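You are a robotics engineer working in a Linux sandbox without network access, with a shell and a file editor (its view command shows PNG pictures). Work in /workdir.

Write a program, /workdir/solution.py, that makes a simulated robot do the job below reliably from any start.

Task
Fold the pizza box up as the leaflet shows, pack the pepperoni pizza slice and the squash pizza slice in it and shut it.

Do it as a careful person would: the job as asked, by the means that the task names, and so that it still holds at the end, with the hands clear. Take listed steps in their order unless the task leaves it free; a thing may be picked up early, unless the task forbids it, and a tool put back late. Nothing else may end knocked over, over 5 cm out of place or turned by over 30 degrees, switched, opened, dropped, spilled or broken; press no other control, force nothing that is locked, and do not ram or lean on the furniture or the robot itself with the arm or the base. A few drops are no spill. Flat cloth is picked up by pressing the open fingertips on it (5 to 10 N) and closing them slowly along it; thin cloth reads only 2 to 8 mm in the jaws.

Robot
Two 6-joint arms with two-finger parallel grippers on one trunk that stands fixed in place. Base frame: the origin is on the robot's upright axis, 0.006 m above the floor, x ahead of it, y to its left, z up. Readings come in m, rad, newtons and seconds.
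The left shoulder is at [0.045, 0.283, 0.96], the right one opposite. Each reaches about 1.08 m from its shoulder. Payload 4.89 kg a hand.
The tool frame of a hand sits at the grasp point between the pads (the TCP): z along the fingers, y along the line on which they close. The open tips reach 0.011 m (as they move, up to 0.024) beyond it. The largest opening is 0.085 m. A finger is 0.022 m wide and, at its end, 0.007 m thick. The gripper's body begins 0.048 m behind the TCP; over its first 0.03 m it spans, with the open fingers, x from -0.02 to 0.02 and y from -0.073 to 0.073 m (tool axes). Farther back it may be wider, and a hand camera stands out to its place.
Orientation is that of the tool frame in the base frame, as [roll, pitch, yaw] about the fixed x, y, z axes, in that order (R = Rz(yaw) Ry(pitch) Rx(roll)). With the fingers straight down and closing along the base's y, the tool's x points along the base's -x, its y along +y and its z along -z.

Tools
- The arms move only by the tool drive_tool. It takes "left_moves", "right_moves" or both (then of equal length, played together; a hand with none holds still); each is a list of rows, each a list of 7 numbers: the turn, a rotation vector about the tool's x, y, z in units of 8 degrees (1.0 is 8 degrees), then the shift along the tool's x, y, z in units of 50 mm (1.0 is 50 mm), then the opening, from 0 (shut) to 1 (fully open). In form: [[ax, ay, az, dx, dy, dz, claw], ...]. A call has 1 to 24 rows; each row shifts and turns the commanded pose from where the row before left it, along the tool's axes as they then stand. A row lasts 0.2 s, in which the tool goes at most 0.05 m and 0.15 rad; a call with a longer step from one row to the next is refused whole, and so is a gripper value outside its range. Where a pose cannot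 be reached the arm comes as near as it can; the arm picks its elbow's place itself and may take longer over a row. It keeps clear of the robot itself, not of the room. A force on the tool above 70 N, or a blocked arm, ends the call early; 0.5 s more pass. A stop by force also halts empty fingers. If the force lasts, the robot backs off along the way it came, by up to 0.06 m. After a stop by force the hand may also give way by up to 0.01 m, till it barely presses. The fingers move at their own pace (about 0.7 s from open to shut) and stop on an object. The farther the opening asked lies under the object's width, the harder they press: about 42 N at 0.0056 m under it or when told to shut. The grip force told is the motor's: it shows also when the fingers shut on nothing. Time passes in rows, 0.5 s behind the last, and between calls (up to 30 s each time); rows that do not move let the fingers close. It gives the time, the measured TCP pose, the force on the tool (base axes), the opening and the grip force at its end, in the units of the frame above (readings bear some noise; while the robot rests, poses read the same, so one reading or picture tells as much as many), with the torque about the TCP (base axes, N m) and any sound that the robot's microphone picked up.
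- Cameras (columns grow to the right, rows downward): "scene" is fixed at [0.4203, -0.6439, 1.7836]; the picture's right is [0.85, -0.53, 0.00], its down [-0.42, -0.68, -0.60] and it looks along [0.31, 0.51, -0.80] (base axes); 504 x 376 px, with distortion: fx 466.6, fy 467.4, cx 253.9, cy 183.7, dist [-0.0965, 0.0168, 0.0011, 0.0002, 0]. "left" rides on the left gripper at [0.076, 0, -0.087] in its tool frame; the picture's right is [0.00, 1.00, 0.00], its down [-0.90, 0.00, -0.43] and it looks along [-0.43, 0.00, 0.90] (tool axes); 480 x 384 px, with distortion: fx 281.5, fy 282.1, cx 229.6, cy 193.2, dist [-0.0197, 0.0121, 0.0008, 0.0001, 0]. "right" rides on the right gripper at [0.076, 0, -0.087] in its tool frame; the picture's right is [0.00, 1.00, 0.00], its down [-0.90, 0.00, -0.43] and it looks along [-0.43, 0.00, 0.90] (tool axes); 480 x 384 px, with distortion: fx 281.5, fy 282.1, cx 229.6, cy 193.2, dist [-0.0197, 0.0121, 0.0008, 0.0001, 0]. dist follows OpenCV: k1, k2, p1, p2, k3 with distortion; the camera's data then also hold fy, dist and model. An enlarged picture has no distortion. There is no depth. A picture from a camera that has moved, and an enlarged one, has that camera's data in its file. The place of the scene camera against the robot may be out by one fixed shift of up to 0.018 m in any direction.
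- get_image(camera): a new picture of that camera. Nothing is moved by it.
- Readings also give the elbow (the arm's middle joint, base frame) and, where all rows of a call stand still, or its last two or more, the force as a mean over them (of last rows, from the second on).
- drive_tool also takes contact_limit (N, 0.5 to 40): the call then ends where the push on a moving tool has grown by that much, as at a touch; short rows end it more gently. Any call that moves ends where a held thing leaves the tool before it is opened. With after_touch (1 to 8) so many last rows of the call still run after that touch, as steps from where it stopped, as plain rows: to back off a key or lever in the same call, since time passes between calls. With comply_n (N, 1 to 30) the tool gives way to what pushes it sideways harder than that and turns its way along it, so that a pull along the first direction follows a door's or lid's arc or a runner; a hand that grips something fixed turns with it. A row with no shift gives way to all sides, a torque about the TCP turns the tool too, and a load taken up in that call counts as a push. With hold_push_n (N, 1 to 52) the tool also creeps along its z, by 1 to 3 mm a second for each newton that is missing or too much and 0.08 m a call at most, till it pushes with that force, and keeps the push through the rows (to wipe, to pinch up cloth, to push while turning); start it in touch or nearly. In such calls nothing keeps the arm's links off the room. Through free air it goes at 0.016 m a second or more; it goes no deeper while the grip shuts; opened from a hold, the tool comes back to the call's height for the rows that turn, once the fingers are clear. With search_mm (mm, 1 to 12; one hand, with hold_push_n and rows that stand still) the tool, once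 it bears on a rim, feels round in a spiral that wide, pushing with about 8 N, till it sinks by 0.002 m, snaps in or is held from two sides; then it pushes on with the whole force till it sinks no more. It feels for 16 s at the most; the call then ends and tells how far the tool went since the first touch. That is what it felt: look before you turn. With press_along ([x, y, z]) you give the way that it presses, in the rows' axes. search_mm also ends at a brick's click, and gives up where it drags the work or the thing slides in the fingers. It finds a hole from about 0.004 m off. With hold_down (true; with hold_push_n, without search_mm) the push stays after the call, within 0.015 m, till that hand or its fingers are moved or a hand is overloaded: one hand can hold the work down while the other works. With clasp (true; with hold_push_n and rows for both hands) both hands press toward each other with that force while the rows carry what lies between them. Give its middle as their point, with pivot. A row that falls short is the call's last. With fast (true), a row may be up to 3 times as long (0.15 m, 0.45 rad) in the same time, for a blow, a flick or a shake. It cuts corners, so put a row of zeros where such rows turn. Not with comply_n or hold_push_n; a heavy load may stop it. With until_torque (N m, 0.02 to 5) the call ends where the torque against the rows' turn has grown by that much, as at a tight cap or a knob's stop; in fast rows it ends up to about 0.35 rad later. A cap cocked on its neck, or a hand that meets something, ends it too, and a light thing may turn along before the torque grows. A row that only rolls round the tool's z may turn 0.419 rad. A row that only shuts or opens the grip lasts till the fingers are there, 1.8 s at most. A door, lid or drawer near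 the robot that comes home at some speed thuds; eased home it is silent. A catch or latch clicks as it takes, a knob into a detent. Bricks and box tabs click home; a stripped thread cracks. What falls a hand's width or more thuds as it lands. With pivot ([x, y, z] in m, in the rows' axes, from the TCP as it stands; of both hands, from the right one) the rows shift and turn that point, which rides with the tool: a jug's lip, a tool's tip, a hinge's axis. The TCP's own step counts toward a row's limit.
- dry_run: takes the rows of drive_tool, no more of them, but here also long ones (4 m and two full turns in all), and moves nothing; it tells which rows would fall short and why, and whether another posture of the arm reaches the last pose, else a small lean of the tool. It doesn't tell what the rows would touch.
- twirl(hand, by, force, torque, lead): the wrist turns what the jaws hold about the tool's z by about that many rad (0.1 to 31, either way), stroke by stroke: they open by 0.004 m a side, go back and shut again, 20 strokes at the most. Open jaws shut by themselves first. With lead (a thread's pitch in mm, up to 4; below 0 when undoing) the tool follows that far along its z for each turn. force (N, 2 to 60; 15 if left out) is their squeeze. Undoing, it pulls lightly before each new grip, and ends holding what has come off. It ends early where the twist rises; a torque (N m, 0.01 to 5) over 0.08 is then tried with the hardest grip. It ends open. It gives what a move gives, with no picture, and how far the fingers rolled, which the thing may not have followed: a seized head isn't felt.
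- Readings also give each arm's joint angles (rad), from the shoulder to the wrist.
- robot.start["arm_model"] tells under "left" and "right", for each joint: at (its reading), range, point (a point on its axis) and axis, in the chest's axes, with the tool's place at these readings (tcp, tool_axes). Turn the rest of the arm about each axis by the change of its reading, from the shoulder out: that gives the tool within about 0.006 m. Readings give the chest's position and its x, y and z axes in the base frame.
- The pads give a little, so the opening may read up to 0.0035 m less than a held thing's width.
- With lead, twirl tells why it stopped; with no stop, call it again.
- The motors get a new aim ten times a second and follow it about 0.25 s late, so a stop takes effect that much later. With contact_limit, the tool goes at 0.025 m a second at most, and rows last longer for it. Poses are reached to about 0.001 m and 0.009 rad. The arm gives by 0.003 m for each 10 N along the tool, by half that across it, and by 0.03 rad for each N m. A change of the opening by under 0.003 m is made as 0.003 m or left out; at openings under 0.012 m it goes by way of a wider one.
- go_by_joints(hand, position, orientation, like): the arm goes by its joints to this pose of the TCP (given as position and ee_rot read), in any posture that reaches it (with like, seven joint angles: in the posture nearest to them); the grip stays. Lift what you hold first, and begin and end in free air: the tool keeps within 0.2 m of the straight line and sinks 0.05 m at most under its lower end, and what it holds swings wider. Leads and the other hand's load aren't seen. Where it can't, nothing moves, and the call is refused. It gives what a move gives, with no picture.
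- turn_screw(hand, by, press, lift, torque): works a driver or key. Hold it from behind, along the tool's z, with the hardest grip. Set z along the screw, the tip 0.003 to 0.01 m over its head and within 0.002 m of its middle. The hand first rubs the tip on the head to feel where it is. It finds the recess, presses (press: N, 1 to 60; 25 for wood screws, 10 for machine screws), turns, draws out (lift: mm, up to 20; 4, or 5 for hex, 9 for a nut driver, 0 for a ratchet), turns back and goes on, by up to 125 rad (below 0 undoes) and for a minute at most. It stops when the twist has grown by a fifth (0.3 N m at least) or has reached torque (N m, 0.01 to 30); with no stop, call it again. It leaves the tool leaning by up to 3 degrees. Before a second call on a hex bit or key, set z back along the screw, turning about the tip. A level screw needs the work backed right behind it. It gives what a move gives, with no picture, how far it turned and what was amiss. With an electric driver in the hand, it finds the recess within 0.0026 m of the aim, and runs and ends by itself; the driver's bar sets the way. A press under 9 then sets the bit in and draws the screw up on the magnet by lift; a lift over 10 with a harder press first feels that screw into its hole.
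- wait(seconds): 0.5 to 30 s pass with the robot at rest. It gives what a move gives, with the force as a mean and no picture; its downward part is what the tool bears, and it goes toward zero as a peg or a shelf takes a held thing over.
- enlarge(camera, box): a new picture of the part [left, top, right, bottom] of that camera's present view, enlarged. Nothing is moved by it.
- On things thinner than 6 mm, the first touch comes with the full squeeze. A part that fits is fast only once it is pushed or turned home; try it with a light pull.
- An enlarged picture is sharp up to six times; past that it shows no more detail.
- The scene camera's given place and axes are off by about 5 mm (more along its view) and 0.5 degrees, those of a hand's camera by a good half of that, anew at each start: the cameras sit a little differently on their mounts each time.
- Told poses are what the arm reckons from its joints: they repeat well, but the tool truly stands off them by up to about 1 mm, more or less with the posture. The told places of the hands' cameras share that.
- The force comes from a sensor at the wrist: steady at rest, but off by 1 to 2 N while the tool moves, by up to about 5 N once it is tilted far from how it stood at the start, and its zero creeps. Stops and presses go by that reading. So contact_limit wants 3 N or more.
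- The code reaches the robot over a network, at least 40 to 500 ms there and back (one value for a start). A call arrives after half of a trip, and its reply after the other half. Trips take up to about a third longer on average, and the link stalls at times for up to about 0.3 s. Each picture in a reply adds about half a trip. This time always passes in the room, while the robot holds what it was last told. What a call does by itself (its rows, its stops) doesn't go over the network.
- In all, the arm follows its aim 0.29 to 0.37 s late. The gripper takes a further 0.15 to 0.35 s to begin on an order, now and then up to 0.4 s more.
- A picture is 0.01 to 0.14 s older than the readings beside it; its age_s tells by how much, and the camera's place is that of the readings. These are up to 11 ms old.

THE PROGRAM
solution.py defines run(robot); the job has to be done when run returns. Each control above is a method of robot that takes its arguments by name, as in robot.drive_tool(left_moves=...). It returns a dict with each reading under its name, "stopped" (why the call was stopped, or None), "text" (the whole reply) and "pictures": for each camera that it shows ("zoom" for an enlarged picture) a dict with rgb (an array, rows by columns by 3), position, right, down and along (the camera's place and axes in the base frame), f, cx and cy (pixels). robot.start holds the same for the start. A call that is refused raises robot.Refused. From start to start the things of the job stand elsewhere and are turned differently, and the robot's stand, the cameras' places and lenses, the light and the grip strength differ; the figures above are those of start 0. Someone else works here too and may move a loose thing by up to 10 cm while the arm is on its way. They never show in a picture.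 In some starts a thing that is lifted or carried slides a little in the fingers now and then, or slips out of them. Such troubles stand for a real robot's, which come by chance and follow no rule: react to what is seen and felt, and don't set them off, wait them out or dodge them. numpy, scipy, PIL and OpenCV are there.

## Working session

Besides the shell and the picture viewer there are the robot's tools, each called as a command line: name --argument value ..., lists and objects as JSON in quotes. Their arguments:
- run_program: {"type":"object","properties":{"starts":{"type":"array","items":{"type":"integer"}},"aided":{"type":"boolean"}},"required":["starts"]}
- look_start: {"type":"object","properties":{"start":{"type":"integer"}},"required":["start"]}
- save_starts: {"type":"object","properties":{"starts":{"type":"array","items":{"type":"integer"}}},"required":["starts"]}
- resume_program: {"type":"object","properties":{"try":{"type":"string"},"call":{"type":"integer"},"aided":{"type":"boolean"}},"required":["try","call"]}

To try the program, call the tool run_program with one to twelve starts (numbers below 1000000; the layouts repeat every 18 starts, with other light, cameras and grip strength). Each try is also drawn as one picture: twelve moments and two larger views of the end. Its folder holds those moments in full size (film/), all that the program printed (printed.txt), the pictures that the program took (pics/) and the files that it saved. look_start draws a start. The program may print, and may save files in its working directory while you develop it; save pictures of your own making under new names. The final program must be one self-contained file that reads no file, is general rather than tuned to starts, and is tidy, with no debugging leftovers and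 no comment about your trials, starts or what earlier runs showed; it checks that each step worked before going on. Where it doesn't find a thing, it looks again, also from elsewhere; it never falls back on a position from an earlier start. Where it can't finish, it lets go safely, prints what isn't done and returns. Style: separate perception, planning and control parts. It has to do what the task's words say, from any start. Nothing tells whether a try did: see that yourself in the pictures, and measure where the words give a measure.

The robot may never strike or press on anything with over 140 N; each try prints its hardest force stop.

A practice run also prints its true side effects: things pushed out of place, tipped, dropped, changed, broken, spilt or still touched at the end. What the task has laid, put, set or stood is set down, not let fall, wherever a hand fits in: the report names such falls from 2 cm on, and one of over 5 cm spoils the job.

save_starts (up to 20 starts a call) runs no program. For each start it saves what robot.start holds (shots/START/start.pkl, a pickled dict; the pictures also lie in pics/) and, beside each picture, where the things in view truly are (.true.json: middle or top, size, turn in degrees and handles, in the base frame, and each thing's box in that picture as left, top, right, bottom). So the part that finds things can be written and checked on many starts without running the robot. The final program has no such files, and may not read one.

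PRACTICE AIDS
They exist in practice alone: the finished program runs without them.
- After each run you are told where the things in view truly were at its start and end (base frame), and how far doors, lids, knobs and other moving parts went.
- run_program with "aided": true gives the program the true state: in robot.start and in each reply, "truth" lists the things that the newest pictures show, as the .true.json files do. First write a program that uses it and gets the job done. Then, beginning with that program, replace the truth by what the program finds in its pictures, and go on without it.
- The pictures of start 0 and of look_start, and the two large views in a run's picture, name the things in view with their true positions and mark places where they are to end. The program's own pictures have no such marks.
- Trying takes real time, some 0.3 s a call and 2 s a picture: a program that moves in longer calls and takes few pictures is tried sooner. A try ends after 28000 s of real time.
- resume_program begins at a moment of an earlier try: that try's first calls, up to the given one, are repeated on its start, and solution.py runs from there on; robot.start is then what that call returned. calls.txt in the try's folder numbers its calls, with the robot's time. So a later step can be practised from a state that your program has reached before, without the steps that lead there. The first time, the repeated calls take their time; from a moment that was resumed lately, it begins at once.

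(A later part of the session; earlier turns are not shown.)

```bash
cd /workdir && sed -n 420,900p solution.py
```

```text
    return min((within * (colour > -0.3)).sum() / (within.sum() + 100),
               (without * (colour < 0.3)).sum() / (without.sum() + 100))


def find_blank(views):
    """The flat blank, and roughly how high it lies; None if it is not in view."""
    def score(v):
        return sum(agreement(view, card, box.moved(*v), shape) for view, card in zip(views, cards))

    folds = dict.fromkeys(PANELS, 0.0)
    shape, cards = box_shape(folds), [view.card() for view in views]
    box = search_box(views, Place((780, 0, 740), 0), folds, 400, range(-180, 180, 4))
    for _ in range(2):
        box = box.moved(*climb(score, np.zeros(4), (1.5, 1.5, 0.5, 2)))
    if max(outline_share(view, card, box, shape) for view, card in zip(views, cards)) < 0.75:
        return None
    return Place(box.origin, wrap(box.yaw, 180), 1 if abs(wrap(box.yaw)) < 90 else -1)


def box_share(view, box, folds):
    return outline_share(view, view.card(), box, box_shape(folds))


def track_box(view, box, folds, creases):
    """The box and its creases, looked for farther off where it is not as expected; None if it is lost."""
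    def share(state):
        return box_share(view, *state)

    best = fit_box(view, box, folds, creases)
    if share(best) < 0.85:
        for _ in range(2):
            box = search_box([view], box, folds, 150, range(-45, 46, 3))
        best = max(best, fit_box(view, box, folds, creases), key=share)
    return best if share(best) > 0.65 else None


def calibrate(views, blank):
    """Fits the flat blank, whose height is known, together with the way the cameras sit on the hands."""
    def misses(v):
        place, errors = blank.moved(*v[:3]), [v[3:] / np.tile((3, 3, 3, 0.3, 0.3, 0.3), 2)]
        for view, (local, normals, found) in zip(views, matches):
            view.camera.mount = v[3:].reshape(2, 6)[int(view.camera is views[0].camera)]
            view.remount(view.camera.mount)
            errors.append(((view.project(place.point(local)) - found) * normals).sum(1))
        return np.concatenate(errors)

    shape, offsets, matches = box_shape(dict.fromkeys(PANELS, 0.0)), np.linspace(-4, 4, 33), []
    for view in views:
        card = view.card()
        seen = blank.moved(*climb(lambda v: agreement(view, card, blank.moved(*v), shape), np.zeros(4), (1, 1, 0.4, 1)))
        points, normals, _ = edge_points(view, seen, shape)
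        pixels = view.project(points)
        strength = edge_strength(view, pixels + offsets[:, None, None] * normals, normals)
        peak = np.maximum(strength - strength.max(0) + 0.08, 0)
        found = pixels + (offsets @ peak / peak.sum(0))[:, None] * normals
        inner, outer = (sample(card, found + k * normals) for k in (-4, 4))
        good = (inner * outer < -0.7) & (points[:, 2] > seen.origin[2])
        matches.append((seen.local(points[good]), normals[good], found[good]))
    v = least_squares(misses, np.zeros(15), loss="soft_l1", f_scale=0.7).x
    misses(v)
    return blank.moved(*v[:3])


def find_table_edge(view, box):
    """The table's near edge: a frame on it at y = 0, with x onto the table; None if it does not show."""
    floor = level_grid(vec(view.eye[0], view.eye[1], box.origin[2] - CARD / 2), 330, 1.5)
    pixels, table = view.project(floor), view.table()
    beside = (1 - table) * (view.card() < 0)
    before = ndimage.uniform_filter1d(sample(beside * view.clear, pixels), 13, axis=1, origin=6)
    behind = ndimage.uniform_filter1d(sample(table * view.clear, pixels), 13, axis=1, origin=-6)
    step = before * behind
    rows = np.flatnonzero(step.max(1) > 0.7)
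    if len(rows) < 100:
        return None
    x, y, _ = floor[rows, step[rows].argmax(1)].T
    slope, offset = siegelslopes(x, y)
    return Place((offset, 0, box.origin[2]), -np.degrees(np.arctan(slope)), box.handed)


def find_slice(view, kind, height, leeway=0.0):
    """The slice of this kind, whose underside is at about this height; None if it is not in view."""
    def state(v):
        rise = np.clip(v[3], -leeway, leeway)
        return place.moved(*v[:2] + rise * sight[:2] / sight[2], v[2], rise)

    cell, top = 2.5, height + SLICE[0].thickness
    ahead = view.eye + view.axes[2] * (top - view.eye[2]) / view.axes[2, 2]
    pizza, spots = view.pizza(top), view.pepperoni()
    colour = pizza + (3 * spots - 0.3 * view.clear if kind == "pepperoni" else -3 * spots)
    stencil = np.float32((abs(level_grid(np.zeros(3), 85, cell)[..., :2]) < np.divide(SLICE_SIZE, 2)).all(2))
    shift, turn = search(sample(colour, view.project(level_grid(ahead, 400, cell))), stencil, range(-90, 90, 5))
    place = Place((*ahead[:2] + shift * cell, height), turn)
    sight = place.origin + 12 * Z - view.eye
    place = state(climb(lambda v: agreement(view, pizza, state(v), SLICE), np.zeros(4), (1, 1, 1, 1)))
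    covered = view.cover(corners(place, SLICE))
    filled, spotted = (cv2.mean(image, covered)[0] for image in (pizza, spots))
    return place if filled > 0.25 and (spotted > 0.08) == (kind == "pepperoni") and spotted < 0.5 else None


def topping(view, place):
    """The pattern on a slice that lies at this place, without its light and shade, as a unit vector."""
    x, y = np.meshgrid(np.arange(-56, 57, 1.5), np.arange(-15, 16, 1.5))
    pixels = view.project(place.point(np.stack([x, y, 0 * x + SLICE[0].thickness], -1)))
    patch = cv2.merge([sample(view.light, pixels), sample(view.yellow, pixels)])
    return unit(np.tanh(15 * (cv2.GaussianBlur(patch, (0, 0), 1) - cv2.GaussianBlur(patch, (0, 0), 4))).ravel())


def find_held(view, pattern, expected):
    """A slice with this pattern that may have slid along or down between the fingers; None if it is gone."""
    places = [Place(expected.point((along, aside, -down)), expected.yaw)
              for along in np.arange(-30, 31, 1.5) for aside in (-2, 0, 2) for down in (0, 5, 10)]
    best = max(places, key=lambda place: pattern @ topping(view, place))
    return best if pattern @ topping(view, best) > 0.55 else None

# ======================================================================== planning
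# Poses and paths, mostly in the frame of the box. The FRONT hand is the one on the front
# wall's side, the BACK hand the one on the lid's side.

EDGE_X = -36.0  # where the table's edge runs under the base while the box is folded
SLANT = 36.0  # how far fingers lean toward the robot to get under an overhanging flap
NOOK = {FRONT: vec(84.5, -156, 0), BACK: vec(75.5, 322, 0)}
SHOULDER = {"left": vec(60, 420, 960), "right": vec(60, -420, 960)}  # on the arm's first axis
PLUMB = tool(-Z, -X)


def wrist(hand, pose):
    """How far out from the shoulder and how far above it the wrist stands, in the plane of the arm."""
    x, y, z = pose.p - 242 * pose.R[:, 2] - SHOULDER[hand]
    return np.sqrt(max(x * x + y * y - 134 ** 2, 0)), z


def in_reach(hand, pose):
    """Whether the arm gets there with a little to spare."""
    out, up = wrist(hand, pose)
    return np.hypot(out - 97, up) < 805


def steepened(hand, pose):
    """Slanted fingers, set as much more upright as keeps the wrist off the shoulder."""
    while wrist(hand, pose)[0] < 270 and pose.R[0, 2] > 0:
        pose = pose._replace(R=rot(Y, 1) @ pose.R)
    return pose


def homeward(hand, point):
    return unit((SHOULDER[hand] - point) * (1, 1, 0))


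def drawn_in(hand, pose):
    """A pose in free air, brought as much nearer to the shoulder as the arm needs."""
    home = homeward(hand, pose.p)
    while not in_reach(hand, shifted(pose, -25 * home)):
        pose = shifted(pose, 10 * home)
    return pose


def upright(end, lean=0.0, slant=0.0):
    """Fingers down, camera to the hand's own end; the wrist leans that way and slants toward the robot."""
    return rot(Y, -slant) @ rot(X, -end * lean) @ tool(-Z, end * Y)


def overview(y, height=280.0):
    return Pose(vec(-8, y, height), PLUMB, 0.0)


def parked(end):
    return Pose(vec(-70, 80 + end * 300, 260), PLUMB, 0.0)


# ---- sliding the blank

def work_place(box, edge):
    """Along the table's edge, as near to where the blank lies as the reach of both arms allows.

    The lid's end is set farther out, because the folding turns it back toward the table.
    """
    along = max(edge.local(box.origin)[1], 0.8 * (edge.origin[0] - 700))
    return Place(edge.point((-EDGE_X, along, 0)), edge.yaw + 4 * box.handed, box.handed)


def end_errors(box, goal):
    """How far each end of the blank has yet to go, away from the robot."""
    return {end: -goal.local(box.point(NOOK[end] * Y))[0] for end in (FRONT, BACK)}


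def pushing_sides(errors):
    """From which side each end is pushed; a push at one end swings the other one back a little."""
    return {end: FAR if errors[end] + 0.2 * errors[-end] < 0 else NEAR for end in errors}


def pusher(side, end, clear=0.0):
    """A fingertip on the table, in the nook beside the inner wall or beside the lid's flap."""
    spot = NOOK[end] * (side, 1, 1) + vec(side * clear, end * clear, -CARD)
    return tip_on(spot, rot(Y, -30 if side == FAR else 5) @ PLUMB)


# ---- folding

def rocking_path(x, y, R, slope):
    """A fingertip stays just over a spot of the card while that rises to a slope about the back crease."""
    arm = y - WALL_Y
    return [tip_on(vec(x, WALL_Y + arm * cos(a), 18 + arm * sin(a)), R) for a in np.arange(0, 1.3 * slope + 1, 8)]


def on_long_flap(hinge, length, angle, R):
    """Shut fingers bearing on the outside of a side or wing that stands at this angle."""
    out = np.sign(hinge[0]) * X
    along, normal = out * cos(angle) + Z * sin(angle), out * sin(angle) - Z * cos(angle)
    shaft = unit(-R[:, 2] * (1, 0, 1))
    edge = hinge + length * along + CARD / 2 * normal
    if shaft @ normal > 0:
        centre = edge - 10 * along + TIP_RADIUS * normal
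    else:
        centre = edge - 10 * shaft + TIP_RADIUS * (out * shaft[2] - Z * (shaft @ out))
    if hinge[0] > 0:
        centre[2] = max(centre[2], TIP_RADIUS + 3)
    return Pose(centre + PAD_HALF * abs(R[:, 0] @ shaft) * shaft - TIP_RADIUS * R[:, 2], R, 0.0)


def long_flap_path(hinge, length, angles):
    """A near flap is met from below, with the fingers slanted; they come upright on the way."""
    under = np.interp(angles, (45, 100), (hinge[0] < 0, 0))
    return [on_long_flap(hinge, length, a, upright(BACK, 20 * (1 - u), 10 * (hinge[0] < 0) + (SLANT - 10) * u))
            for a, u in zip(angles, under)]


def tilt_path(hinge, length, angles, end):
    """Fingers under the near edge swing the whole blank up about a far crease."""
    near = hinge * (-1, 1, 1)
    return [shifted(on_long_flap(near, length, a, upright(end, 12, SLANT + 4)), hinge - near) for a in angles]


def on_end_panel(end, *links, start=WALL_Y):
    """The outside of the last of a chain of panels, given as (length, angle of the crease before it)."""
    point, total = vec(0, end * start, 0), 0.0
    for length, angle in links:
        total += angle
        point = point + length * vec(0, end * cos(total), sin(total))
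    return point + CARD / 2 * vec(0, end * sin(total), -cos(total))


def under_rim(end, rim):
    """Slanted fingers on whose back the near rim of a panel rests."""
    R = upright(end, 0, SLANT)
    tip = rim + 30 * R[:, 2] - TIP_RADIUS * vec(cos(SLANT), 0, sin(SLANT)) + end * 8 * Y
    return Pose(tip - TIP * R[:, 2], R, 0.0)


def way_under(pose):
    """Fingers come in along their own length, a little clear of the rim, and take on their slant."""
    beside, steeper = shifted(pose, -10 * X), rot(Y, 20) @ pose.R
    return [Pose(beside.p - 31 * pose.R[:, 2] - TIP * steeper[:, 2], steeper, 0.0), beside]


def off_table(pose, box, edge):
    """Slanted fingers, drawn back as far as keeps their tips off the table's edge."""
    x, _, z = edge.local(box.point(pose.p + TIP * pose.R[:, 2]))
    return shifted(pose, -max(min((x + 10) / sin(SLANT), (6 - z) / cos(SLANT)), 0) * pose.R[:, 2])


def over_rim(end, spot):
    """Slanted fingers whose tips bear on a panel that has passed the upright."""
    R = upright(end, 0, SLANT)
    return Pose(spot + vec(0, end * PAD_HALF, 3) - TIP * R[:, 2], R, 0.0)


def end_flap_path(hinge_y, half_width, radius, angles):
    """Swings an end wall or the lid's flap by its overhanging rim."""
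    end = np.sign(hinge_y)
    rims = [on_end_panel(end, (radius, a), start=abs(hinge_y)) - half_width * X for a in angles]
    return [under_rim(end, rim) if a < 90 else over_rim(end, rim + 16 * X) for a, rim in zip(angles, rims)]


def ear_path(side, end, angles):
    """The outer finger swings an ear; the inner one holds the end wall flat while the ear crosses its rim."""
    gap, path = 55.0, []
    for a in angles:
        along, normal = vec(-side * sin(a), end * cos(a), 0), vec(side * cos(a), end * sin(a), 0)
        hinge = vec(side * (SIDE_X + 2), end * EAR_Y, np.interp(a, (-45, -20, 20, 45), (22, 0, 0, 22)))
        finger = hinge + 36 * along + (abs(normal) @ vec(6, PAD_HALF, 0) + CARD / 2) * normal
        path.append(Pose(finger + vec(-side * (gap / 2 + 6), 0, tip_reach(gap)), upright(end), gap))
    return path


def astride(tip, lean, gap=None):
    """Jaws across the front of the box, placed by the inner fingertip; unless told, the outer one backs the wall."""
    R = rot(X, lean) @ PLUMB
    gap = (tip[1] + WALL_Y + 3.5) / cos(lean) if gap is None else gap
    return Pose(tip - R @ vec(0, gap / 2, tip_reach(gap)), R, gap)


def on_inner_wall(wall, top, inner, along):
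    return on_end_panel(FRONT, (WALL_H, wall), (WALL_TOP, top), (along, inner))


def push_over_path():
    """The inner finger stands the front wall up and lays the inner wall over the ears."""
    stages = (38, 0, 0, 25), (55, 0, 0, 33), (70, 1, 1, 35), (88, 4, 2, 33), (90, 20, 12, 33), (90, 45, 12, 35)
    tips = [on_inner_wall(*stage) - 6 * Y for stage in stages] + [on_inner_wall(90, 70, 14, 35)]
    return [astride(tip, 35, 56) for tip in tips]


def roll_in_path():
    """The jaws close and come upright as they swing the inner wall down, till its tabs meet the base."""
    stages = (15, 35, 33), (30, 35, 30), (45, 36, 25), (58, 38, 18), (66, 41, 8)
    return [astride(on_inner_wall(90, 90, inner, along), lean) for inner, along, lean in stages]


def on_front_wall(height, gap, inward=0.0):
    """Upright jaws over the finished front wall, with their tips at this height."""
    return Pose(vec(0, -EAR_Y + inward, height + TIP), PLUMB, gap)


# ---- shutting

def on_lid(slope, along):
    return on_end_panel(BACK, (WALL_H, 90), (along, 90 - slope))


def lid_path():
    """From behind, fingers lift the lid by its end, slide down it and lower its flap over the front wall."""
    lifting = [(0, 216, a) for a in np.linspace(6, 72, 8)] + [(0, 185, 80), (0, 125, 88)]
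    lowering = [(WALL_H, 72, a) for a in np.linspace(100, 158, 5)]
    crosswise, R = Place((0, 0, 0), 90), upright(BACK, 0, -50)
    return [crosswise.pose(on_long_flap(vec(WALL_Y, 0, z), length, a, R)) for z, length, a in lifting + lowering]


def astride_flap(slope, lean, gap):
    """One finger on the lid by its front edge, the other before the flap."""
    return astride(on_lid(slope, LID_L - 15.5), lean, gap)


def against_end_wall(end, clear):
    """Shut fingers, leaning far out, that prop an end wall from without."""
    R = rot(X, -end * 50) @ PLUMB
    return Pose(vec(0, end * (WALL_Y + CARD / 2 + 4 + clear), 34) - TIP * R[:, 2], R, 0.0)


# ---- slices, in the base frame

PACKER = "right"
BERTHS = {"pepperoni": (35, 4), "squash": (-33, 4)}
OVER_BERTH = 36.0  # the height at which a carried slice is looked at before it is set down
SLICE_GRIP = 47.7  # the opening at which the soft slice is held with about 2 N
CLOSING = SLICE_GRIP + 3.3 * vec(3, 2, 1, 0)  # the jaws shut in short steps, for their speed alone would dent it


def jaws_across(way, spot, gap, leans):
    """Fingertips just over a spot, leaning along a way as little as the arm's reach asks for; None if out of reach."""
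    camera, back = (way * np.sign(way @ toward) for toward in (vec(-1, -0.4, 0), homeward(PACKER, spot)))
    for lean in leans:
        R = tool(-Z * cos(lean) - back * sin(lean), camera)
        pose = Pose(spot + (4 + PAD_HALF * 0.7 * sin(lean)) * Z - tip_reach(gap) * R[:, 2], R, gap)
        if in_reach(PACKER, shifted(pose, 50 * Z)):
            return pose
    return None


def slice_grasp(place):
    """Open jaws across the middle of a slice; None if it is out of reach."""
    pose = jaws_across(place.axes[:, 0], place.origin, SLICE_GRIP, (0, 7, 14, 20))
    return pose and pose._replace(gap=78.0)


def shove_path(place, axis, distance):
    """Two fingertips push a slice along one of its own axes; None if they cannot get behind it."""
    way = place.axes[:, axis] * np.sign(distance)
    behind = place.origin - (SLICE_SIZE[axis] / 2 + PAD_HALF + 20) * way + 2 * Z
    start = jaws_across(way, behind, SLICE_SIZE[1 - axis] / 2 - 5, range(0, 65, 5))
    travel = abs(distance) + 20
    return start and [shifted(start, along * way + up * Z)
                      for along, up in ((0, 45), (0, 0), (travel, 2), (travel - 5, 55))]


def rake_path(place):
    """Draws a slice that lies too far off toward the robot."""
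    home = homeward(PACKER, place.origin) @ place.axes
    axis = int(abs(home[1]) > 0.5)
    return shove_path(place, axis, 85 * np.sign(home[axis]))


def parting_paths(place, other):
    """Where the other slice leaves no room for a finger, pushes the two past each other lengthwise."""
    fingers = [(x, y, 0) for x in (-14, 14) for y in (-56, -39, 39, 56)]
    if not (abs(other.local(place.point(fingers))[:, :2]) < np.divide(SLICE_SIZE, 2)).all(1).any():
        return []
    ahead = place.local(other.origin)[0]
    apart = place.axes[:, 0] * np.copysign(max(88 - abs(ahead), 20) / 2, ahead)
    return [shove_path(place, 0, -apart @ place.axes[:, 0]), shove_path(other, 0, apart @ other.axes[:, 0])]


def slice_view(place):
    return drawn_in(PACKER, Pose(place.origin + 170 * Z, tool(-Z, homeward(PACKER, place.origin)), MAX_GAP))


def carry_path(grasp, place, box, berth):
    """Low over the table, up over the nearest wall and a little down into the box; also where the slice then is."""
    x, y, z = box.local(place.origin)
    low, high = 35, WALL_H + 16
    if max(abs(x), abs(y)) < 175:
        way = [(x, y, high, 0)]
    elif y < -175:
        way = [(x, y, low, 0), (60, -178, low, 1), (60, -172, high, 1)]
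    else:
        way = [(x, y, low, 0), (170, y, low, 0), (165, 60, low, 1), (155, 40, high, 1)]
    spin = wrap(box.yaw - 90 - heading(grasp.R[:, 0]))
    places = [Place(box.point(point), place.yaw + turned * spin)
              for *point, turned in [(x, y, z + 8, 0), *way, (*berth, high, 1), (*berth, OVER_BERTH, 1)]]
    return [there.pose(place.local_pose(grasp)) for there in places], places[-1]


def in_box(place, box):
    return max(abs(box.local(place.origin))) < SIDE_X


def in_berth(place, box, berth):
    """Whether a slice leaves room for the other one and for the lid's flap and wings."""
    x, y = box.local(place.origin)[:2] - berth
    return abs(x) < 9 and -10 < y < 22 and abs(wrap(place.yaw - box.yaw - 90, 180)) < 9

# ======================================================================== control

HANDS = ("left", "right")


class Trouble(Exception):
    """A step did not work."""


class Arms:
    """Moves the hands along paths of poses in the base frame and keeps their readings."""

    def __init__(self, robot):
        self.robot, self.reading, self.clicks = robot, robot.start, 0
        self.aim = {hand: self.measured(hand) for hand in HANDS}
        self.pressing = set()

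    def measured(self, hand):
        r = self.reading
        return Pose(1000 * np.array(r[hand + "_position"]),
                    Rotation.from_euler("xyz", r[hand + "_ee_rot"]).as_matrix(),
                    min(1000 * r[hand + "_opening"], MAX_GAP))

    def force(self, hand):
        return np.array(self.reading[hand + "_contact_force"])

    def grip(self, hand):
        return self.reading[hand + "_grasp_force"]

    def picture(self, hand):
        return self.robot.get_image(camera=hand)["pictures"][hand]

    def resync(self, hands):
        for hand in hands:
            self.aim[hand] = self.measured(hand)._replace(gap=self.aim[hand].gap)

    def wait(self, seconds):
        self.reading = self.robot.wait(seconds=seconds)

    def subdivide(self, paths, step):
        """Cuts paths with equally many poses into steps that are short enough for one row."""
        steps, last = [], self.aim
        for poses in zip(*paths.values()):
            goal = dict(zip(paths, poses))
            turn = {h: Rotation.from_matrix(last[h].R.T @ goal[h].R).as_rotvec() for h in paths}
            count = int(max(max(np.linalg.norm(goal[h].p - last[h].p) / step,
                                np.linalg.norm(turn[h]) / 0.14) for h in paths)) + 1
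            for t in np.arange(1, count + 1) / count:
                steps.append({h: Pose(last[h].p + t * (goal[h].p - last[h].p),
                                      last[h].R @ Rotation.from_rotvec(t * turn[h]).as_matrix(),
                                      goal[h].gap) for h in paths})
            last = goal
        return steps

    @staticmethod
    def row(a, b):
        turn = Rotation.from_matrix(a.R.T @ b.R).as_rotvec(degrees=True) / 8
        return [float(v) for v in (*turn, *(a.R.T @ (b.p - a.p) / 50), np.clip(b.gap / MAX_GAP, 0, 1))]

    def drive(self, paths, step=45.0, **options):
        """Follows the paths. Returns True where a touch that was asked for ended the move."""
```

```bash
cd /workdir && sed -n 900,1479p solution.py
```

```text
        """Follows the paths. Returns True where a touch that was asked for ended the move."""
        for hand in self.pressing & set(paths):
            self.let_up(hand)
        steps = self.subdivide(paths, step)
        while steps:
            batch, steps = steps[:24], steps[24:]
            rows = {hand + "_moves": [self.row(a[hand], b[hand]) for a, b in zip([self.aim] + batch, batch)]
                    for hand in paths}
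            try:
                self.reading = self.robot.drive_tool(**rows, **options)
            except self.robot.Refused as refusal:
                raise Trouble(f"a move was refused ({refusal})") from refusal
            self.clicks += self.reading["text"].count("click")
            self.aim = {**self.aim, **batch[-1]}
            stopped = self.reading["stopped"]
            if stopped:
                self.resync(self.aim)
                if "left the tool" in stopped:
                    miss = [sum(np.linalg.norm(s[h].p - self.aim[h].p) for h in paths) for s in batch]
                    steps = batch[int(np.argmin(miss)):] + steps
                elif "as was asked" in stopped:
                    return True
                else:
                    raise Trouble(stopped)
            elif "out of reach" in self.reading["text"]:
                self.resync([h for h in paths if h + " hand out of reach" in self.reading["text"]])
                if any(np.linalg.norm(self.aim[h].p - batch[-1][h].p) > 3 for h in paths):
                    raise Trouble("a pose is out of reach")
        return False

    def press(self, hand, force, way=-Z, seconds=1.0):
        """A hand that nearly touches bears down, and keeps doing so till it is moved."""
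        along = self.aim[hand].R.T @ unit(way)
        self.drive({hand: [self.aim[hand]] * round(5 * seconds)},
                   hold_push_n=force, hold_down=True, press_along=[float(v) for v in along])
        self.resync([hand])
        self.pressing.add(hand)

    def let_up(self, hand):
        """Ends a press. The robot's aim lies deeper than the hand, so it is read anew in free air."""
        self.pressing.discard(hand)
        self.drive({hand: [shifted(self.aim[hand], z * Z) for z in (6, 12, 20, 32, 32)]})
        self.resync([hand])

# ======================================================================== the job

SET_TIME = 4.0  # seconds for which a fold is held, so that the crease takes
TRIES, ATTEMPTS = 3, 5  # of a single move, and of a whole step


class Job:
    """The steps. Each one looks before it acts and checks its result, so that it can be tried again."""

    def __init__(self, robot):
        self.arms = Arms(robot)
        self.cameras = {hand: Camera() for hand in HANDS}
        self.box = self.edge = None
        self.folds = dict.fromkeys(PANELS, 0.0)

    # ---- moves in the frame of the box

    def hand(self, end):
        return "left" if end * self.box.handed > 0 else "right"

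    def at(self, end):
        return self.box.local_pose(self.arms.aim[self.hand(end)])

    def truly_at(self, end):
        return self.box.local_pose(self.arms.measured(self.hand(end)))

    def go(self, end, *poses, **options):
        hand = self.hand(end)
        return self.arms.drive({hand: [steepened(hand, self.box.pose(p)) for p in poses]}, **options)

    def hop(self, end, goal):
        """The way to a pose over the top of the box."""
        height = max(100, 55 + max(slab.outline[:, 2].max() for slab in box_shape({**self.folds, "base": 0})))
        return [shifted(p, max(0.0, height - p.p[2]) * Z) for p in (self.at(end), goal)] + [goal]

    def fly(self, end, pose):
        """Goes to a pose high in the air, or as near to it as the arm reaches."""
        pose, now = self.box.local_pose(drawn_in(self.hand(end), self.box.pose(pose))), self.at(end)
        if np.linalg.norm(pose.p - now.p) > 20 or not np.allclose(pose.R, now.R, atol=0.1) or pose.gap != now.gap:
            self.go(end, *self.hop(end, pose))

    def park(self, end):
        self.fly(end, parked(end))

    def rock_onto(self, panel):
        bend = self.folds["base"] + self.folds["back wall"]
        self.folds.update({"base": bend, "back wall": bend, panel: 0.0})

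    def hold(self, end, x, y, R, force=18.0):
        """Pins the card to the table with shut fingers. Where that is the raised lid, the base rocks up."""
        hand, spot, lid = self.hand(end), tip_on(vec(x, y, CARD / 2), R), y > WALL_Y
        if self.arms.force(hand)[2] > force / 2 and np.linalg.norm(self.at(end).p - spot.p) < 15:
            return
        self.park(-end)
        *path, top = rocking_path(x, y, R, lid * self.folds["back wall"])
        self.go(end, *self.hop(end, top), *path[::-1], *[shifted(spot, z * Z) for z in (9, 5, 2)])
        self.arms.press(hand, force, vec(-0.2, 0, -1))
        self.rock_onto("back wall" if lid else "base")
        if self.arms.force(hand)[2] < force / 2 or abs(self.at(end).p[2] - spot.p[2]) > 8:
            raise Trouble("the finger does not pin the card")

    def release_lid(self, end):
        """The finger rises with the lid, so that the base comes down gently."""
        p, R, _ = self.at(end)
        self.rock_onto("base")
        self.go(end, *rocking_path(*(p + TIP * R[:, 2])[:2], R, self.folds["back wall"])[1:], step=14)

    def sink(self, end, goal):
        """Makes up for the give of the arm, till the fingers truly are as low as the goal."""
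        for depth in np.arange(2, 17, 2):
            self.go(end, *[shifted(goal, -depth * Z)] * 3)
            if self.truly_at(end).p[2] < goal.p[2] + 0.5:
                break

    def swing_by_rim(self, end, path):
        path = [off_table(pose, self.box, self.edge) for pose in path]
        outside, beside = way_under(path[0])
        self.go(end, *self.hop(end, outside))
        self.go(end, beside, *path, step=14)

    def draw_out(self, hand):
        """Sets a held slice down, lets go and draws the hand out."""
        if self.arms.aim[hand].gap == SLICE_GRIP and self.arms.grip(hand) > 0.6:
            self.arms.drive({hand: [shifted(self.arms.aim[hand], -80 * Z)]}, step=2, contact_limit=3)
        pose = self.arms.measured(hand)
        if pose.gap > 3 and self.arms.grip(hand) > 0.6:
            pose = pose._replace(gap=min(pose.gap + 11, MAX_GAP))
            self.arms.drive({hand: [pose] * 3})
        if self.box and pose.p[2] < self.box.origin[2] + 200:
            out = shifted(pose, -70 * pose.R[:, 2])
            self.arms.drive({hand: [steepened(hand, shifted(out, z * Z)) for z in (0, 60)]}, step=15)

    def withdraw(self):
        """Takes both hands clear as far as they will go, the one that pins the card last."""
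        for hand in sorted(HANDS, key=lambda h: h in self.arms.pressing):
            with suppress(Trouble):
                self.draw_out(hand)
        self.rock_onto("base")
        if self.box:
            for end in sorted((FRONT, BACK), key=lambda e: -self.at(e).p[2]):
                with suppress(Trouble):
                    self.park(end)

    # ---- looking

    def view(self, hand):
        other = HANDS[hand == "left"]
        return View(self.arms.picture(hand), self.cameras[hand], self.arms.measured(hand), self.arms.measured(other))

    def look(self, end, y, *creases):
        """Finds the box anew from above, with the angles of these creases."""
        for pose in (overview(y), overview(80, 360), overview(80 + end * 120, 400)):
            self.fly(end, pose)
            seen = track_box(self.view(self.hand(end)), self.box, self.folds, creases)
            if seen:
                self.box, self.folds = seen
                return
            if self.hand(-end) not in self.arms.pressing:
                self.park(-end)
        raise Trouble("the box is not to be seen")

    def survey(self):
        """Finds the blank, the table's height and edge, and how the cameras sit on the hands."""
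        for x, y, z in ((640, 0, 1120), (700, 100, 1180), (700, -100, 1180)):
            self.arms.drive({"left": [Pose(vec(x, y + 160, z), PLUMB, 0.0)] * 3,
                             "right": [Pose(vec(x, y - 220, z), PLUMB, 0.0)] * 3})
            views = [self.view(hand) for hand in HANDS]
            self.box = find_blank(views)
            if self.box:
                break
        else:
            raise Trouble("the blank is not to be seen")
        views = []
        for end in (BACK, FRONT):
            self.park(-end)
            for pose in (Pose(vec(0, 80 + end * 200, 200), upright(end), 0.0), overview(80 + end * 100, 380),
                         overview(80 + end * 20)):
                self.fly(end, pose)
                views.append(self.view(self.hand(end)))
        if min(box_share(view, self.box, self.folds) for view in views) < 0.4:
            raise Trouble("the blank has been moved")
        self.go(FRONT, Pose(vec(-30, -50, TIP + 22), PLUMB, 0.0))
        self.arms.press(self.hand(FRONT), 8, seconds=4)
        self.box = touched = calibrate(views, self.box.moved(dz=self.truly_at(FRONT).p[2] - TIP - 1))
        self.look(FRONT, 40)
        if np.linalg.norm(self.box.origin - touched.origin) > 15:
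            raise Trouble("the blank has been moved")

    def find_edge(self):
        for back in (70, 130, 10):
            self.fly(FRONT, self.box.local_pose(Pose(self.box.origin + vec(-back, 0, 330), PLUMB, 0.0)))
            edge = find_table_edge(self.view(self.hand(FRONT)), self.box)
            if edge:
                break
        else:
            raise Trouble("the table's edge is not to be seen")
        from_above = Pose(vec(90, edge.local(self.box.origin)[1] - 60, 300), PLUMB, 0.0)
        self.fly(FRONT, self.box.local_pose(edge.pose(from_above)))
        self.edge = find_table_edge(self.view(self.hand(FRONT)), self.box) or edge

    # ---- sliding

    def push(self, goal, wary):
        """Fingertips gliding on the table push the blank by its two ends; if wary, only where it is still there."""
        def both(poses, **options):
            self.arms.drive({self.hand(end): poses(sides[end], end) for end in sides}, **options)

        start, sides = self.box, pushing_sides(end_errors(self.box, goal))
        shift, turn = goal.origin - start.origin, goal.yaw - start.yaw
        way = [start.moved(t * shift[0], t * shift[1], t * turn) for t in np.linspace(0, 1, 5)]
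        both(lambda side, end: [start.pose(p) for p in self.hop(end, shifted(pusher(side, end, 12), 30 * Z))])
        if wary and min(box_share(self.view(hand), start, self.folds) for hand in HANDS) < 0.4:
            return
        both(lambda side, end: [start.pose(shifted(pusher(side, end, 12), z * Z)) for z in (6, 2, 0, 0)]
             + [place.pose(pusher(side, end)) for place in way], step=10)
        both(lambda side, end: [goal.pose(shifted(pusher(side, end, 6), z * Z)) for z in (1, 50)])
        self.box = goal

    def line_up(self, leeway=18):
        """Pushes the blank to its place at the table's edge, till both its ends are that near to it."""
        goal, wary = work_place(self.box, self.edge), True
        for _ in range(8):
            before, errors = self.box, end_errors(self.box, goal).values()
            if max(map(abs, errors)) < leeway and abs(goal.local(before.origin)[1]) < 20:
                return
            self.push(goal, wary)
            self.park(BACK)
            self.look(FRONT, 40)
            wary = np.linalg.norm(self.box.origin - before.origin) > 10
        raise Trouble("the blank does not come to the table's edge")

    def slide_to_edge(self):
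        self.find_edge()
        self.look(FRONT, 40)
        self.line_up(7)

    # ---- folding

    def start_far_flap(self, presser, hinge, lift_y, width):
        """Pins a far flap to the table and tilts the blank, so that the flap stands up a little afterward."""
        R = rot(X, -presser * 15) @ rot(Z, presser * 25) @ tool(-Z, X)
        self.hold(presser, hinge[0] + 24, hinge[1], R, 20.0)
        up = tilt_path(vec(hinge[0], lift_y, 0), 2 * hinge[0] + width, np.linspace(-3, 60, 9), -presser)
        self.swing_by_rim(-presser, up)
        self.arms.wait(SET_TIME)
        self.go(-presser, *(way_under(up[0]) + up)[::-1], step=30)

    def fold_long_flap(self, name, y, width, least):
        """Folds a side or a wing nearly flat, till it stays at the least angle."""
        hinge = vec(PANELS[name].hinge[0], y, 0)
        side, ears = np.sign(hinge[0]), [ear for ear in PANELS if PANELS[ear].parent == name]
        self.hold(FRONT, 0, y - 35, upright(FRONT, 35))
        self.look(BACK, y + 75)
        for _ in range(TRIES):
            start = self.folds[name] + (8 if side == FAR and self.folds[name] < 45 else -8)
            path = long_flap_path(hinge, width, np.linspace(start, 160, 13))
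            if side == NEAR:
                self.swing_by_rim(BACK, path)
            else:
                self.go(BACK, *self.hop(BACK, shifted(path[0], 20 * X)))
                self.go(BACK, *path, step=14)
            self.sink(BACK, shifted(path[-1], vec(side * 2, 0, -3)))
            self.arms.wait(SET_TIME)
            self.go(BACK, *long_flap_path(hinge, width, np.linspace(145, 75, 5)), step=20)
            self.folds.update({name: 95}, **dict.fromkeys(ears, -38))
            self.look(BACK, y + 75, name)
            if self.folds[name] >= least:
                return
            if self.folds[name] < 65:
                self.folds.update(dict.fromkeys([name, *ears], 0.0))
                break
        raise Trouble(f"the {name} does not stay up")

    def fold_side(self, side):
        self.line_up()
        if side == FAR and self.folds[SIDE[FAR]] < 65:
            self.start_far_flap(FRONT, vec(SIDE_X, 0, 0), 30, SIDE_H)
            self.folds.update({SIDE[FAR]: 21, "back wall": 3, "lid": -1.3})
        self.fold_long_flap(SIDE[side], 20, SIDE_H, 86)

    def fold_ears(self, end):
        self.line_up()
        self.hold(-end, 0, -end * 20, upright(-end, 35))
        self.look(end, end * 95)
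        for more in (0, 6, 12, None):
            due = [side for side in (FAR, NEAR) if self.folds[EAR[side, end]] < 70]
            if not due:
                return
            if more is None:
                raise Trouble("an ear does not stay in")
            for side in due:
                stop = (160 if end == BACK else 147) + more
                path = ear_path(side, end, np.linspace(-65, stop, 16))
                self.go(end, *self.hop(end, path[0]))
                self.go(end, *path, step=16)
                self.arms.wait(SET_TIME)
                self.go(end, *ear_path(side, end, np.linspace(stop - 20, 75, 4)))
                self.folds[EAR[side, end]] = 88
            self.look(end, end * 95, *SIDE.values(), EAR[NEAR, end], EAR[FAR, end])

    def raise_end_wall(self, end, name, half_width, radius):
        path = end_flap_path(end * WALL_Y, half_width, radius, np.linspace(-8, 86, 8))
        self.swing_by_rim(end, path)
        self.folds[name] = 45
        self.arms.wait(SET_TIME)
        self.go(end, *path[:2:-1], shifted(path[3], -45 * X))

    def straighten_sides(self):
        for side in (NEAR, FAR):
            a, b = (Pose(vec(side * x, -55, 32 + TIP), upright(FRONT, 15), 0.0) for x in (130, 97))
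            self.go(FRONT, *self.hop(FRONT, a))
            self.go(FRONT, b, b, b, a, step=12)

    def roll_over(self):
        path = push_over_path()
        self.go(FRONT, *self.hop(FRONT, shifted(path[0], -35 * Y)))
        if self.go(FRONT, *path, step=8, contact_limit=16):
            raise Trouble("the fingers catch on the front wall")
        for pose in roll_in_path():
            self.go(FRONT, pose, pose)

    def pinch_wall(self):
        """Squeezes the doubled wall shut; the jaws draw upward meanwhile, which helps the tabs over the base."""
        for _ in range(TRIES):
            self.go(FRONT, *[on_front_wall(4, 14, 5)] * 4)
            for height in range(4, 22, 3):
                self.go(FRONT, *[on_front_wall(height, 0, 1)] * 4)
                if 7 < self.truly_at(FRONT).gap < 11.5:
                    self.go(FRONT, *[on_front_wall(height, 30)] * 4, on_front_wall(70, 30))
                    return
            self.go(FRONT, *[on_front_wall(19, 32, 8)] * 4, on_front_wall(4, 32, 8), step=6)
        raise Trouble("the inner wall does not come down")

    def seat_tabs(self):
        """Presses on top of the doubled wall till both tabs have clicked into their slots."""
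        for x in (0, 45, -25):
            self.go(FRONT, *[shifted(on_front_wall(z, 0), x * X) for z in (70, 70, 70, 58, 53)])
            self.arms.press(self.hand(FRONT), 32, seconds=1.4)
            if self.arms.clicks >= 2:
                return
        raise Trouble("the tabs do not click into their slots")

    def fold_front_wall(self):
        if self.folds["front wall"] < 5:
            self.line_up()
        self.hold(BACK, 0, 20, upright(BACK, 35))
        self.look(FRONT, -95, "front wall")
        if self.folds["front wall"] < 35:
            self.raise_end_wall(FRONT, "front wall", 84, 62)
        self.straighten_sides()
        if min(self.folds["front wall"], self.folds["inner wall"]) < 80:
            self.roll_over()
            self.pinch_wall()
        self.folds.update(dict.fromkeys(("front wall", "wall top", "inner wall", *SIDE.values()), 90))
        self.seat_tabs()
        self.park(FRONT)
        self.look(BACK, 60, "front wall")
        if self.folds["front wall"] < 80:
            raise Trouble("the front wall springs open")
        self.folds["front wall"] = 90

    def raise_lid(self):
        """Stands the back wall up with the lid on it; they sink back to a slope afterward."""
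        self.hold(FRONT, 0, -10, upright(FRONT, 20))
        self.raise_end_wall(BACK, "back wall", WING_X + WING_H, 110)
        self.park(BACK)
        self.look(FRONT, 60, "back wall")
        if self.folds["back wall"] < 20:
            raise Trouble("the back wall does not stay up")

    def fold_wing(self, side):
        if side == FAR and self.folds[WING[FAR]] < 65:
            self.start_far_flap(BACK, vec(WING_X, 255, 0), 205, WING_H)
            self.release_lid(BACK)
            self.folds[WING[FAR]] = 21
        self.fold_long_flap(WING[side], 240, WING_H, 88)
        self.release_lid(FRONT)

    def fold_flap(self):
        self.hold(FRONT, 0, 255, upright(FRONT, 35), 22)
        self.look(BACK, 365)
        for stop in (140, 150, 160):
            path = end_flap_path(FLAP_Y, 68, 28, np.linspace(-15, stop, 11))
            self.swing_by_rim(BACK, path)
            self.arms.wait(SET_TIME)
            self.go(BACK, path[-3], shifted(path[-3], 30 * Y))
            self.folds["flap"] = 76
            self.look(BACK, 365, "flap")
            if self.folds["flap"] > 62:
                return self.release_lid(FRONT)
        raise Trouble("the lid's flap does not stay up")

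    # ---- packing

    def spot(self, pose=None):
        """The slices that are seen from a pose, on the table, on the board or in the box."""
        if pose:
            self.arms.drive({PACKER: [pose] * 2})
        view = self.view(PACKER)
        return {kind: place for kind in BERTHS if (place := find_slice(view, kind, self.box.origin[2] + 5, 7))}

    def locate(self, kind):
        for x, y in ((740, -350), (680, -120), (680, -560), (850, -200), (850, -500), (620, 80)):
            slices = self.spot(drawn_in(PACKER, Pose(vec(x, y, self.box.origin[2] + 330), PLUMB, MAX_GAP)))
            if kind in slices:
                self.fly(-self.box.handed, self.box.local_pose(slice_view(slices[kind])))
                slices = self.spot()
            if kind in slices:
                return slices[kind]
        raise Trouble(f"the {kind} slice is not to be seen")

    def shove(self, path):
        self.arms.drive({PACKER: [drawn_in(PACKER, shifted(path[0], 25 * Z))] * 3 + path[:1]})
        self.arms.drive({PACKER: path[1:]}, step=10)

    def reach_for(self, kind):
        """Brings the open jaws over a slice, following it for as long as it is found elsewhere."""
        place = None
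        for _ in range(10):
            place = place or self.locate(kind)
            grasp = slice_grasp(place)
            if grasp is None:
                shoves = [rake_path(place)]
            else:
                others = self.spot(shifted(grasp, 60 * Z))
                before, place = place, others.pop(kind, None)
                if not (place and np.linalg.norm(place.origin - before.origin) < 15 and slice_grasp(place)):
                    continue
                shoves = [path for other in others.values() for path in parting_paths(place, other)]
                if not shoves or in_box(place, self.box):
                    return place
            if not any(shoves):
                break
            for path in filter(None, shoves):
                self.shove(path)
            place = None
        raise Trouble(f"the {kind} slice cannot be reached")

    def take(self, kind):
        """Feels for what the slice lies on and grips it gently just above that."""
        place = self.reach_for(kind)
        grasp = slice_grasp(place)
        if in_box(place, self.box):
            place.origin[2] = self.box.origin[2] + CARD / 2
            grasp = slice_grasp(place)._replace(gap=62.0)
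            self.arms.drive({PACKER: [shifted(grasp, 60 * Z)] * 2})
        else:
            self.arms.drive({PACKER: [shifted(grasp, 20 * Z)] * 2})
            if not self.arms.drive({PACKER: [shifted(grasp, -25 * Z)]}, step=2, contact_limit=3.5):
                raise Trouble("the fingers feel nothing under the slice")
            felt = self.arms.measured(PACKER).p[2] - tip_on(place.origin, grasp.R, grasp.gap).p[2]
            if felt > 9:
                raise Trouble("a finger came down on something")
            place, grasp = place.moved(dz=felt), shifted(grasp, felt * Z)
        self.arms.drive({PACKER: [grasp] * 2}, step=8)
        view = self.view(PACKER)
        seen = find_slice(view, kind, place.origin[2])
        if not seen or np.linalg.norm(seen.origin - place.origin) > 12:
            raise Trouble(f"the {kind} slice is not between the fingers")
        for gap in CLOSING:
            self.arms.drive({PACKER: [grasp._replace(gap=gap)]})
        return place, topping(view, place)

    def carry(self, kind, place, pattern):
        end = -self.box.handed
        path, goal = carry_path(self.arms.aim[PACKER], place, self.box, BERTHS[kind])
        self.arms.drive({PACKER: path[:1]}, step=4)
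        self.arms.drive({PACKER: path[1:]}, step=22)
        held = find_held(self.view(PACKER), pattern, goal)
        if held is None or self.arms.grip(PACKER) < 0.6:
            raise Trouble(f"the {kind} slice has slipped from the fingers")
        over = self.box.local_pose(shifted(path[-1], goal.origin - held.origin))
        self.go(end, over, shifted(over, (1 - OVER_BERTH) * Z), step=5)
        self.go(end, *[self.at(end)._replace(gap=CLOSING[0])] * 3)
        self.go(end, shifted(self.at(end), 60 * Z), step=15)

    def packed(self, kind):
        self.look(-self.box.handed, 0, "back wall")
        place = find_slice(self.view(PACKER), kind, self.box.origin[2] + CARD / 2)
        return place is not None and in_berth(place, self.box, BERTHS[kind])

    def pack(self, kind):
        self.park(self.box.handed)
        if not self.packed(kind):
            self.carry(kind, *self.take(kind))
            if not self.packed(kind):
                raise Trouble(f"the {kind} slice does not lie in its place")

    # ---- shutting

    def lower_lid(self):
        """One hand props the front wall while the other brings the lid down; then the first takes the lid over."""
        self.go(FRONT, *self.hop(FRONT, against_end_wall(FRONT, 25)), against_end_wall(FRONT, 6),
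                against_end_wall(FRONT, 0))
        path = lid_path()
        self.go(BACK, *self.hop(BACK, shifted(path[0], 40 * Y)))
        self.go(BACK, *path, step=14)
        self.folds.update({"back wall": 90, "lid": 68})
        clear = against_end_wall(FRONT, 40)
        self.go(FRONT, clear, shifted(clear, 110 * Z), shifted(astride_flap(19, 22, 36), 45 * Z))
        self.go(FRONT, astride_flap(19, 22, 36), step=12)
        self.go(BACK, shifted(self.at(BACK), 40 * Z))

    def tuck_flap(self):
        """One hand props the back wall while the other bends the flap in and guides it down behind the front wall."""
        self.go(BACK, *self.hop(BACK, against_end_wall(BACK, 30)))
        self.go(BACK, against_end_wall(BACK, 0), step=8)
        for stage in ((19, 35, 27), (19, 48, 19), (14, 48, 19), (8, 48, 19), (4, 22, 19), (0, 0, 19)):
            self.go(FRONT, *[astride_flap(*stage)] * 2, step=6)
        self.go(BACK, against_end_wall(BACK, 30), step=15)
        self.folds.update({"lid": 90, "flap": 90})

    def lid_slope(self):
        self.park(BACK)
        self.look(FRONT, 0, "back wall", "lid")
        return 180 - self.folds["back wall"] - self.folds["lid"]

    def shut(self):
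        if self.lid_slope() > 10:
            self.lower_lid()
            self.tuck_flap()
        self.go(FRONT, *[on_front_wall(z, 0, 5) for z in (85, 85, 70, 58, 53)])
        self.arms.press(self.hand(FRONT), 12)
        if self.truly_at(FRONT).p[2] - TIP > WALL_H + 6 or self.lid_slope() > 4.5:
            raise Trouble("the lid does not stay down")

    def push_back(self):
        """Pushes the box fully onto the table."""
        way = SIDE_X + 22 - self.edge.local(self.box.origin)[0]
        a, b = (Pose(vec(x - SIDE_X - PAD_HALF, 0, 15 + TIP), PLUMB, MAX_GAP) for x in (-28, way - CARD / 2))
        self.go(FRONT, *self.hop(FRONT, a))
        self.go(FRONT, b, shifted(b, -15 * X), step=8)
        self.box = Place(self.box.point(way * X), self.box.yaw, self.box.handed)
        self.look(FRONT, 0)
        if self.edge.local(self.box.origin)[0] < SIDE_X:
            raise Trouble("the box still hangs over the table's edge")

    def steps(self):
        return [
            ("find the blank", self.survey),
            ("slide the blank to the table's edge", self.slide_to_edge),
            *[(f"fold up the {SIDE[side]}", partial(self.fold_side, side)) for side in (FAR, NEAR)],
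            ("fold in the back ears", partial(self.fold_ears, BACK)),
            ("fold in the front ears", partial(self.fold_ears, FRONT)),
            ("roll the front wall over the ears", self.fold_front_wall),
            ("raise the back wall and the lid", self.raise_lid),
            *[(f"fold up the {WING[side]}", partial(self.fold_wing, side)) for side in (FAR, NEAR)],
            ("fold up the lid's flap", self.fold_flap),
            *[(f"pack the {kind} slice", partial(self.pack, kind)) for kind in BERTHS],
            ("shut the lid", self.shut),
            ("push the box back onto the table", self.push_back),
        ]

    def attempt(self, step):
        """Tries a step a few times. Returns None once it has worked, else the last trouble."""
        trouble = None
        for _ in range(ATTEMPTS):
            try:
                if trouble and self.edge:
                    self.look(FRONT, 60)
                return step()
            except Trouble as caught:
                trouble = caught
            self.withdraw()
        return trouble


def run(robot):
    job = Job(robot)
    steps = job.steps()
    for number, (_, step) in enumerate(steps):
        trouble = job.attempt(step)
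        if trouble:
            print(f"Gave up because {trouble}. Not done: " + "; ".join(name for name, _ in steps[number:]) + ".")
            return
    print("The box is folded, packed and shut.")
```

```bash
cd /workdir && ls runs/056_start368 && ls runs/056_start368/pics | grep png | tail -22 && sed -n 195,260p runs/056_start368/calls.txt | cut -c1-200; ls dev
```

```text
calls.txt
film
film.png
pics
printed.txt
solution.py
260_right.png
261_right.png
262_right.png
263_right.png
265_right.png
267_right.png
269_right.png
274_right.png
282_right.png
286_right.png
288_right.png
289_right.png
292_right.png
294_right.png
296_right.png
300_right.png
309_right.png
315_right.png
316_right.png
317_right.png
341_right.png
346_right.png
195 503.6 s get_image
196 506.4 s drive_tool
197 506.4 s get_image
198 509.0 s drive_tool
199 509.1 s get_image
200 510.9 s drive_tool
201 510.9 s get_image
202 512.4 s drive_tool
203 517.1 s drive_tool
204 518.7 s drive_tool
205 518.9 s get_image
206 520.4 s drive_tool
207 522.0 s drive_tool
208 523.6 s drive_tool
209 525.0 s drive_tool
210 526.3 s drive_tool
211 531.9 s drive_tool
212 533.4 s drive_tool
213 533.5 s get_image
214 536.2 s drive_tool
215 537.9 s drive_tool
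216 539.7 s drive_tool
217 543.6 s drive_tool
218 543.7 s get_image
219 545.9 s get_image
220 546.1 s get_image
221 548.4 s get_image
222 551.1 s drive_tool
223 551.1 s get_image
224 553.5 s drive_tool
225 553.6 s get_image
226 555.2 s drive_tool
227 555.3 s get_image
228 556.7 s drive_tool
229 561.1 s drive_tool
230 562.5 s drive_tool
231 562.7 s get_image
232 564.9 s drive_tool
233 566.5 s drive_tool
234 568.1 s drive_tool
235 570.1 s drive_tool
236 571.4 s drive_tool
237 573.8 s drive_tool
238 578.1 s drive_tool
239 578.2 s get_image
240 581.1 s drive_tool
241 584.6 s drive_tool
242 587.1 s drive_tool
243 587.2 s get_image
244 590.5 s drive_tool
245 590.6 s get_image
246 592.6 s get_image
247 595.3 s drive_tool
248 595.4 s get_image
249 597.7 s drive_tool
250 597.8 s get_image
251 600.0 s drive_tool
252 600.1 s get_image
253 601.5 s drive_tool
254 605.5 s drive_tool
255 606.8 s drive_tool
256 606.9 s get_image
257 608.6 s drive_tool
258 610.2 s drive_tool
259 611.5 s drive_tool
260 612.5 s drive_tool
aid.py
cam.py
e1.py
e10.py
e2.py
e3.py
e4.py
e5.py
e6.py
e7.py
e8.py
e9.py
e_lid.py
e_rock.py
ed.py
f.py
f2.py
fake.py
fine.py
h.py
hook.py
lay.py
lib.py
looks.py
ops.py
overhang.py
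p.py
res.sh
s.py
s2.py
sum.py
t.py
t2.py
```

```bash
cd /workdir && cat > dev/mont.py <<'EOF'
import sys, glob, os
from PIL import Image, ImageDraw
out, cols = sys.argv[1], int(sys.argv[2])
files = sys.argv[3:]
W,H = 400,320
rows = -(-len(files)//cols)
im = Image.new('RGB',(cols*W,rows*H))
for i,f in enumerate(files):
    t = Image.open(f).convert('RGB').resize((W,H))
    d = ImageDraw.Draw(t); d.rectangle((0,0,220,14),fill='black'); d.text((2,2),f.replace('runs/','').replace('/pics',''),fill='white')
    im.paste(t,((i%cols)*W,(i//cols)*H))
im.save(out)
EOF
F=""; for s in 306 327 348 368 388 407 427 446; do F="$F $(ls runs/056_start$s/pics/*.png | tail -3 | head -1)"; done
python3 dev/mont.py /tmp/m056.png 4 $F
python3 dev/mont.py /tmp/m368.png 4 $(ls runs/056_start368/pics/*.png | tail -27 | head -16)
for s in 056_start348 055_start187 056_start368 056_start388; do echo $s; awk '{printf "%s", ($4=="get_image")?"I":($4=="wait"?"w":".")} END{print ""}' runs/$s/calls.txt; done
```

```text
056_start348
.II..I.I.I..I.I.I....I.I.I.I.II.....I......w......I......w..II.....w..II..w...w..I..II..I....I..w...w..I..II..I....I..w.......................I.....w....I......w.......I...w..I......I...w..I......I..w..I....II.I.I.I...I.......I....IIII.I.I.I...I......I....III.....................I...I
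055_start187
.II..I.I.I..I.I.I....I.I.I.I.II....I......w......I.......w..II......w..II..w...w..I.....I..w...w..II..w......................I.....w....I......w.......I....w..I......I...w..I......I..w..I....II.I.I.I.....I.I.I...I.......I....IIII.I.I.I...I.......I....III.....................I...I
056_start368
.II..I.I.I..I.I.I....I.I.I.I.II.....I......w......I.......w..II......w..II..w...w..I.....I..w...w..II..w......................I.....w....I......w.......I....w..I......I....w..I......I..w..I....II.I.I.I...I.......I....IIII.I.I.I...I.......I...I.II.I.I.I...I........I....III......................I...I
056_start388
.II..I.I.I..I.I.I....I.I.I.I.II.....I......w......I......w..II.....w..II..w...w..I.....I..w...w..II..w......................I.....w....I......w.......I....w..I......I....w..I......I..w..I....II.I.I.I...I.......I....IIII.I.I.I...I.......I....III.....................I...I
```

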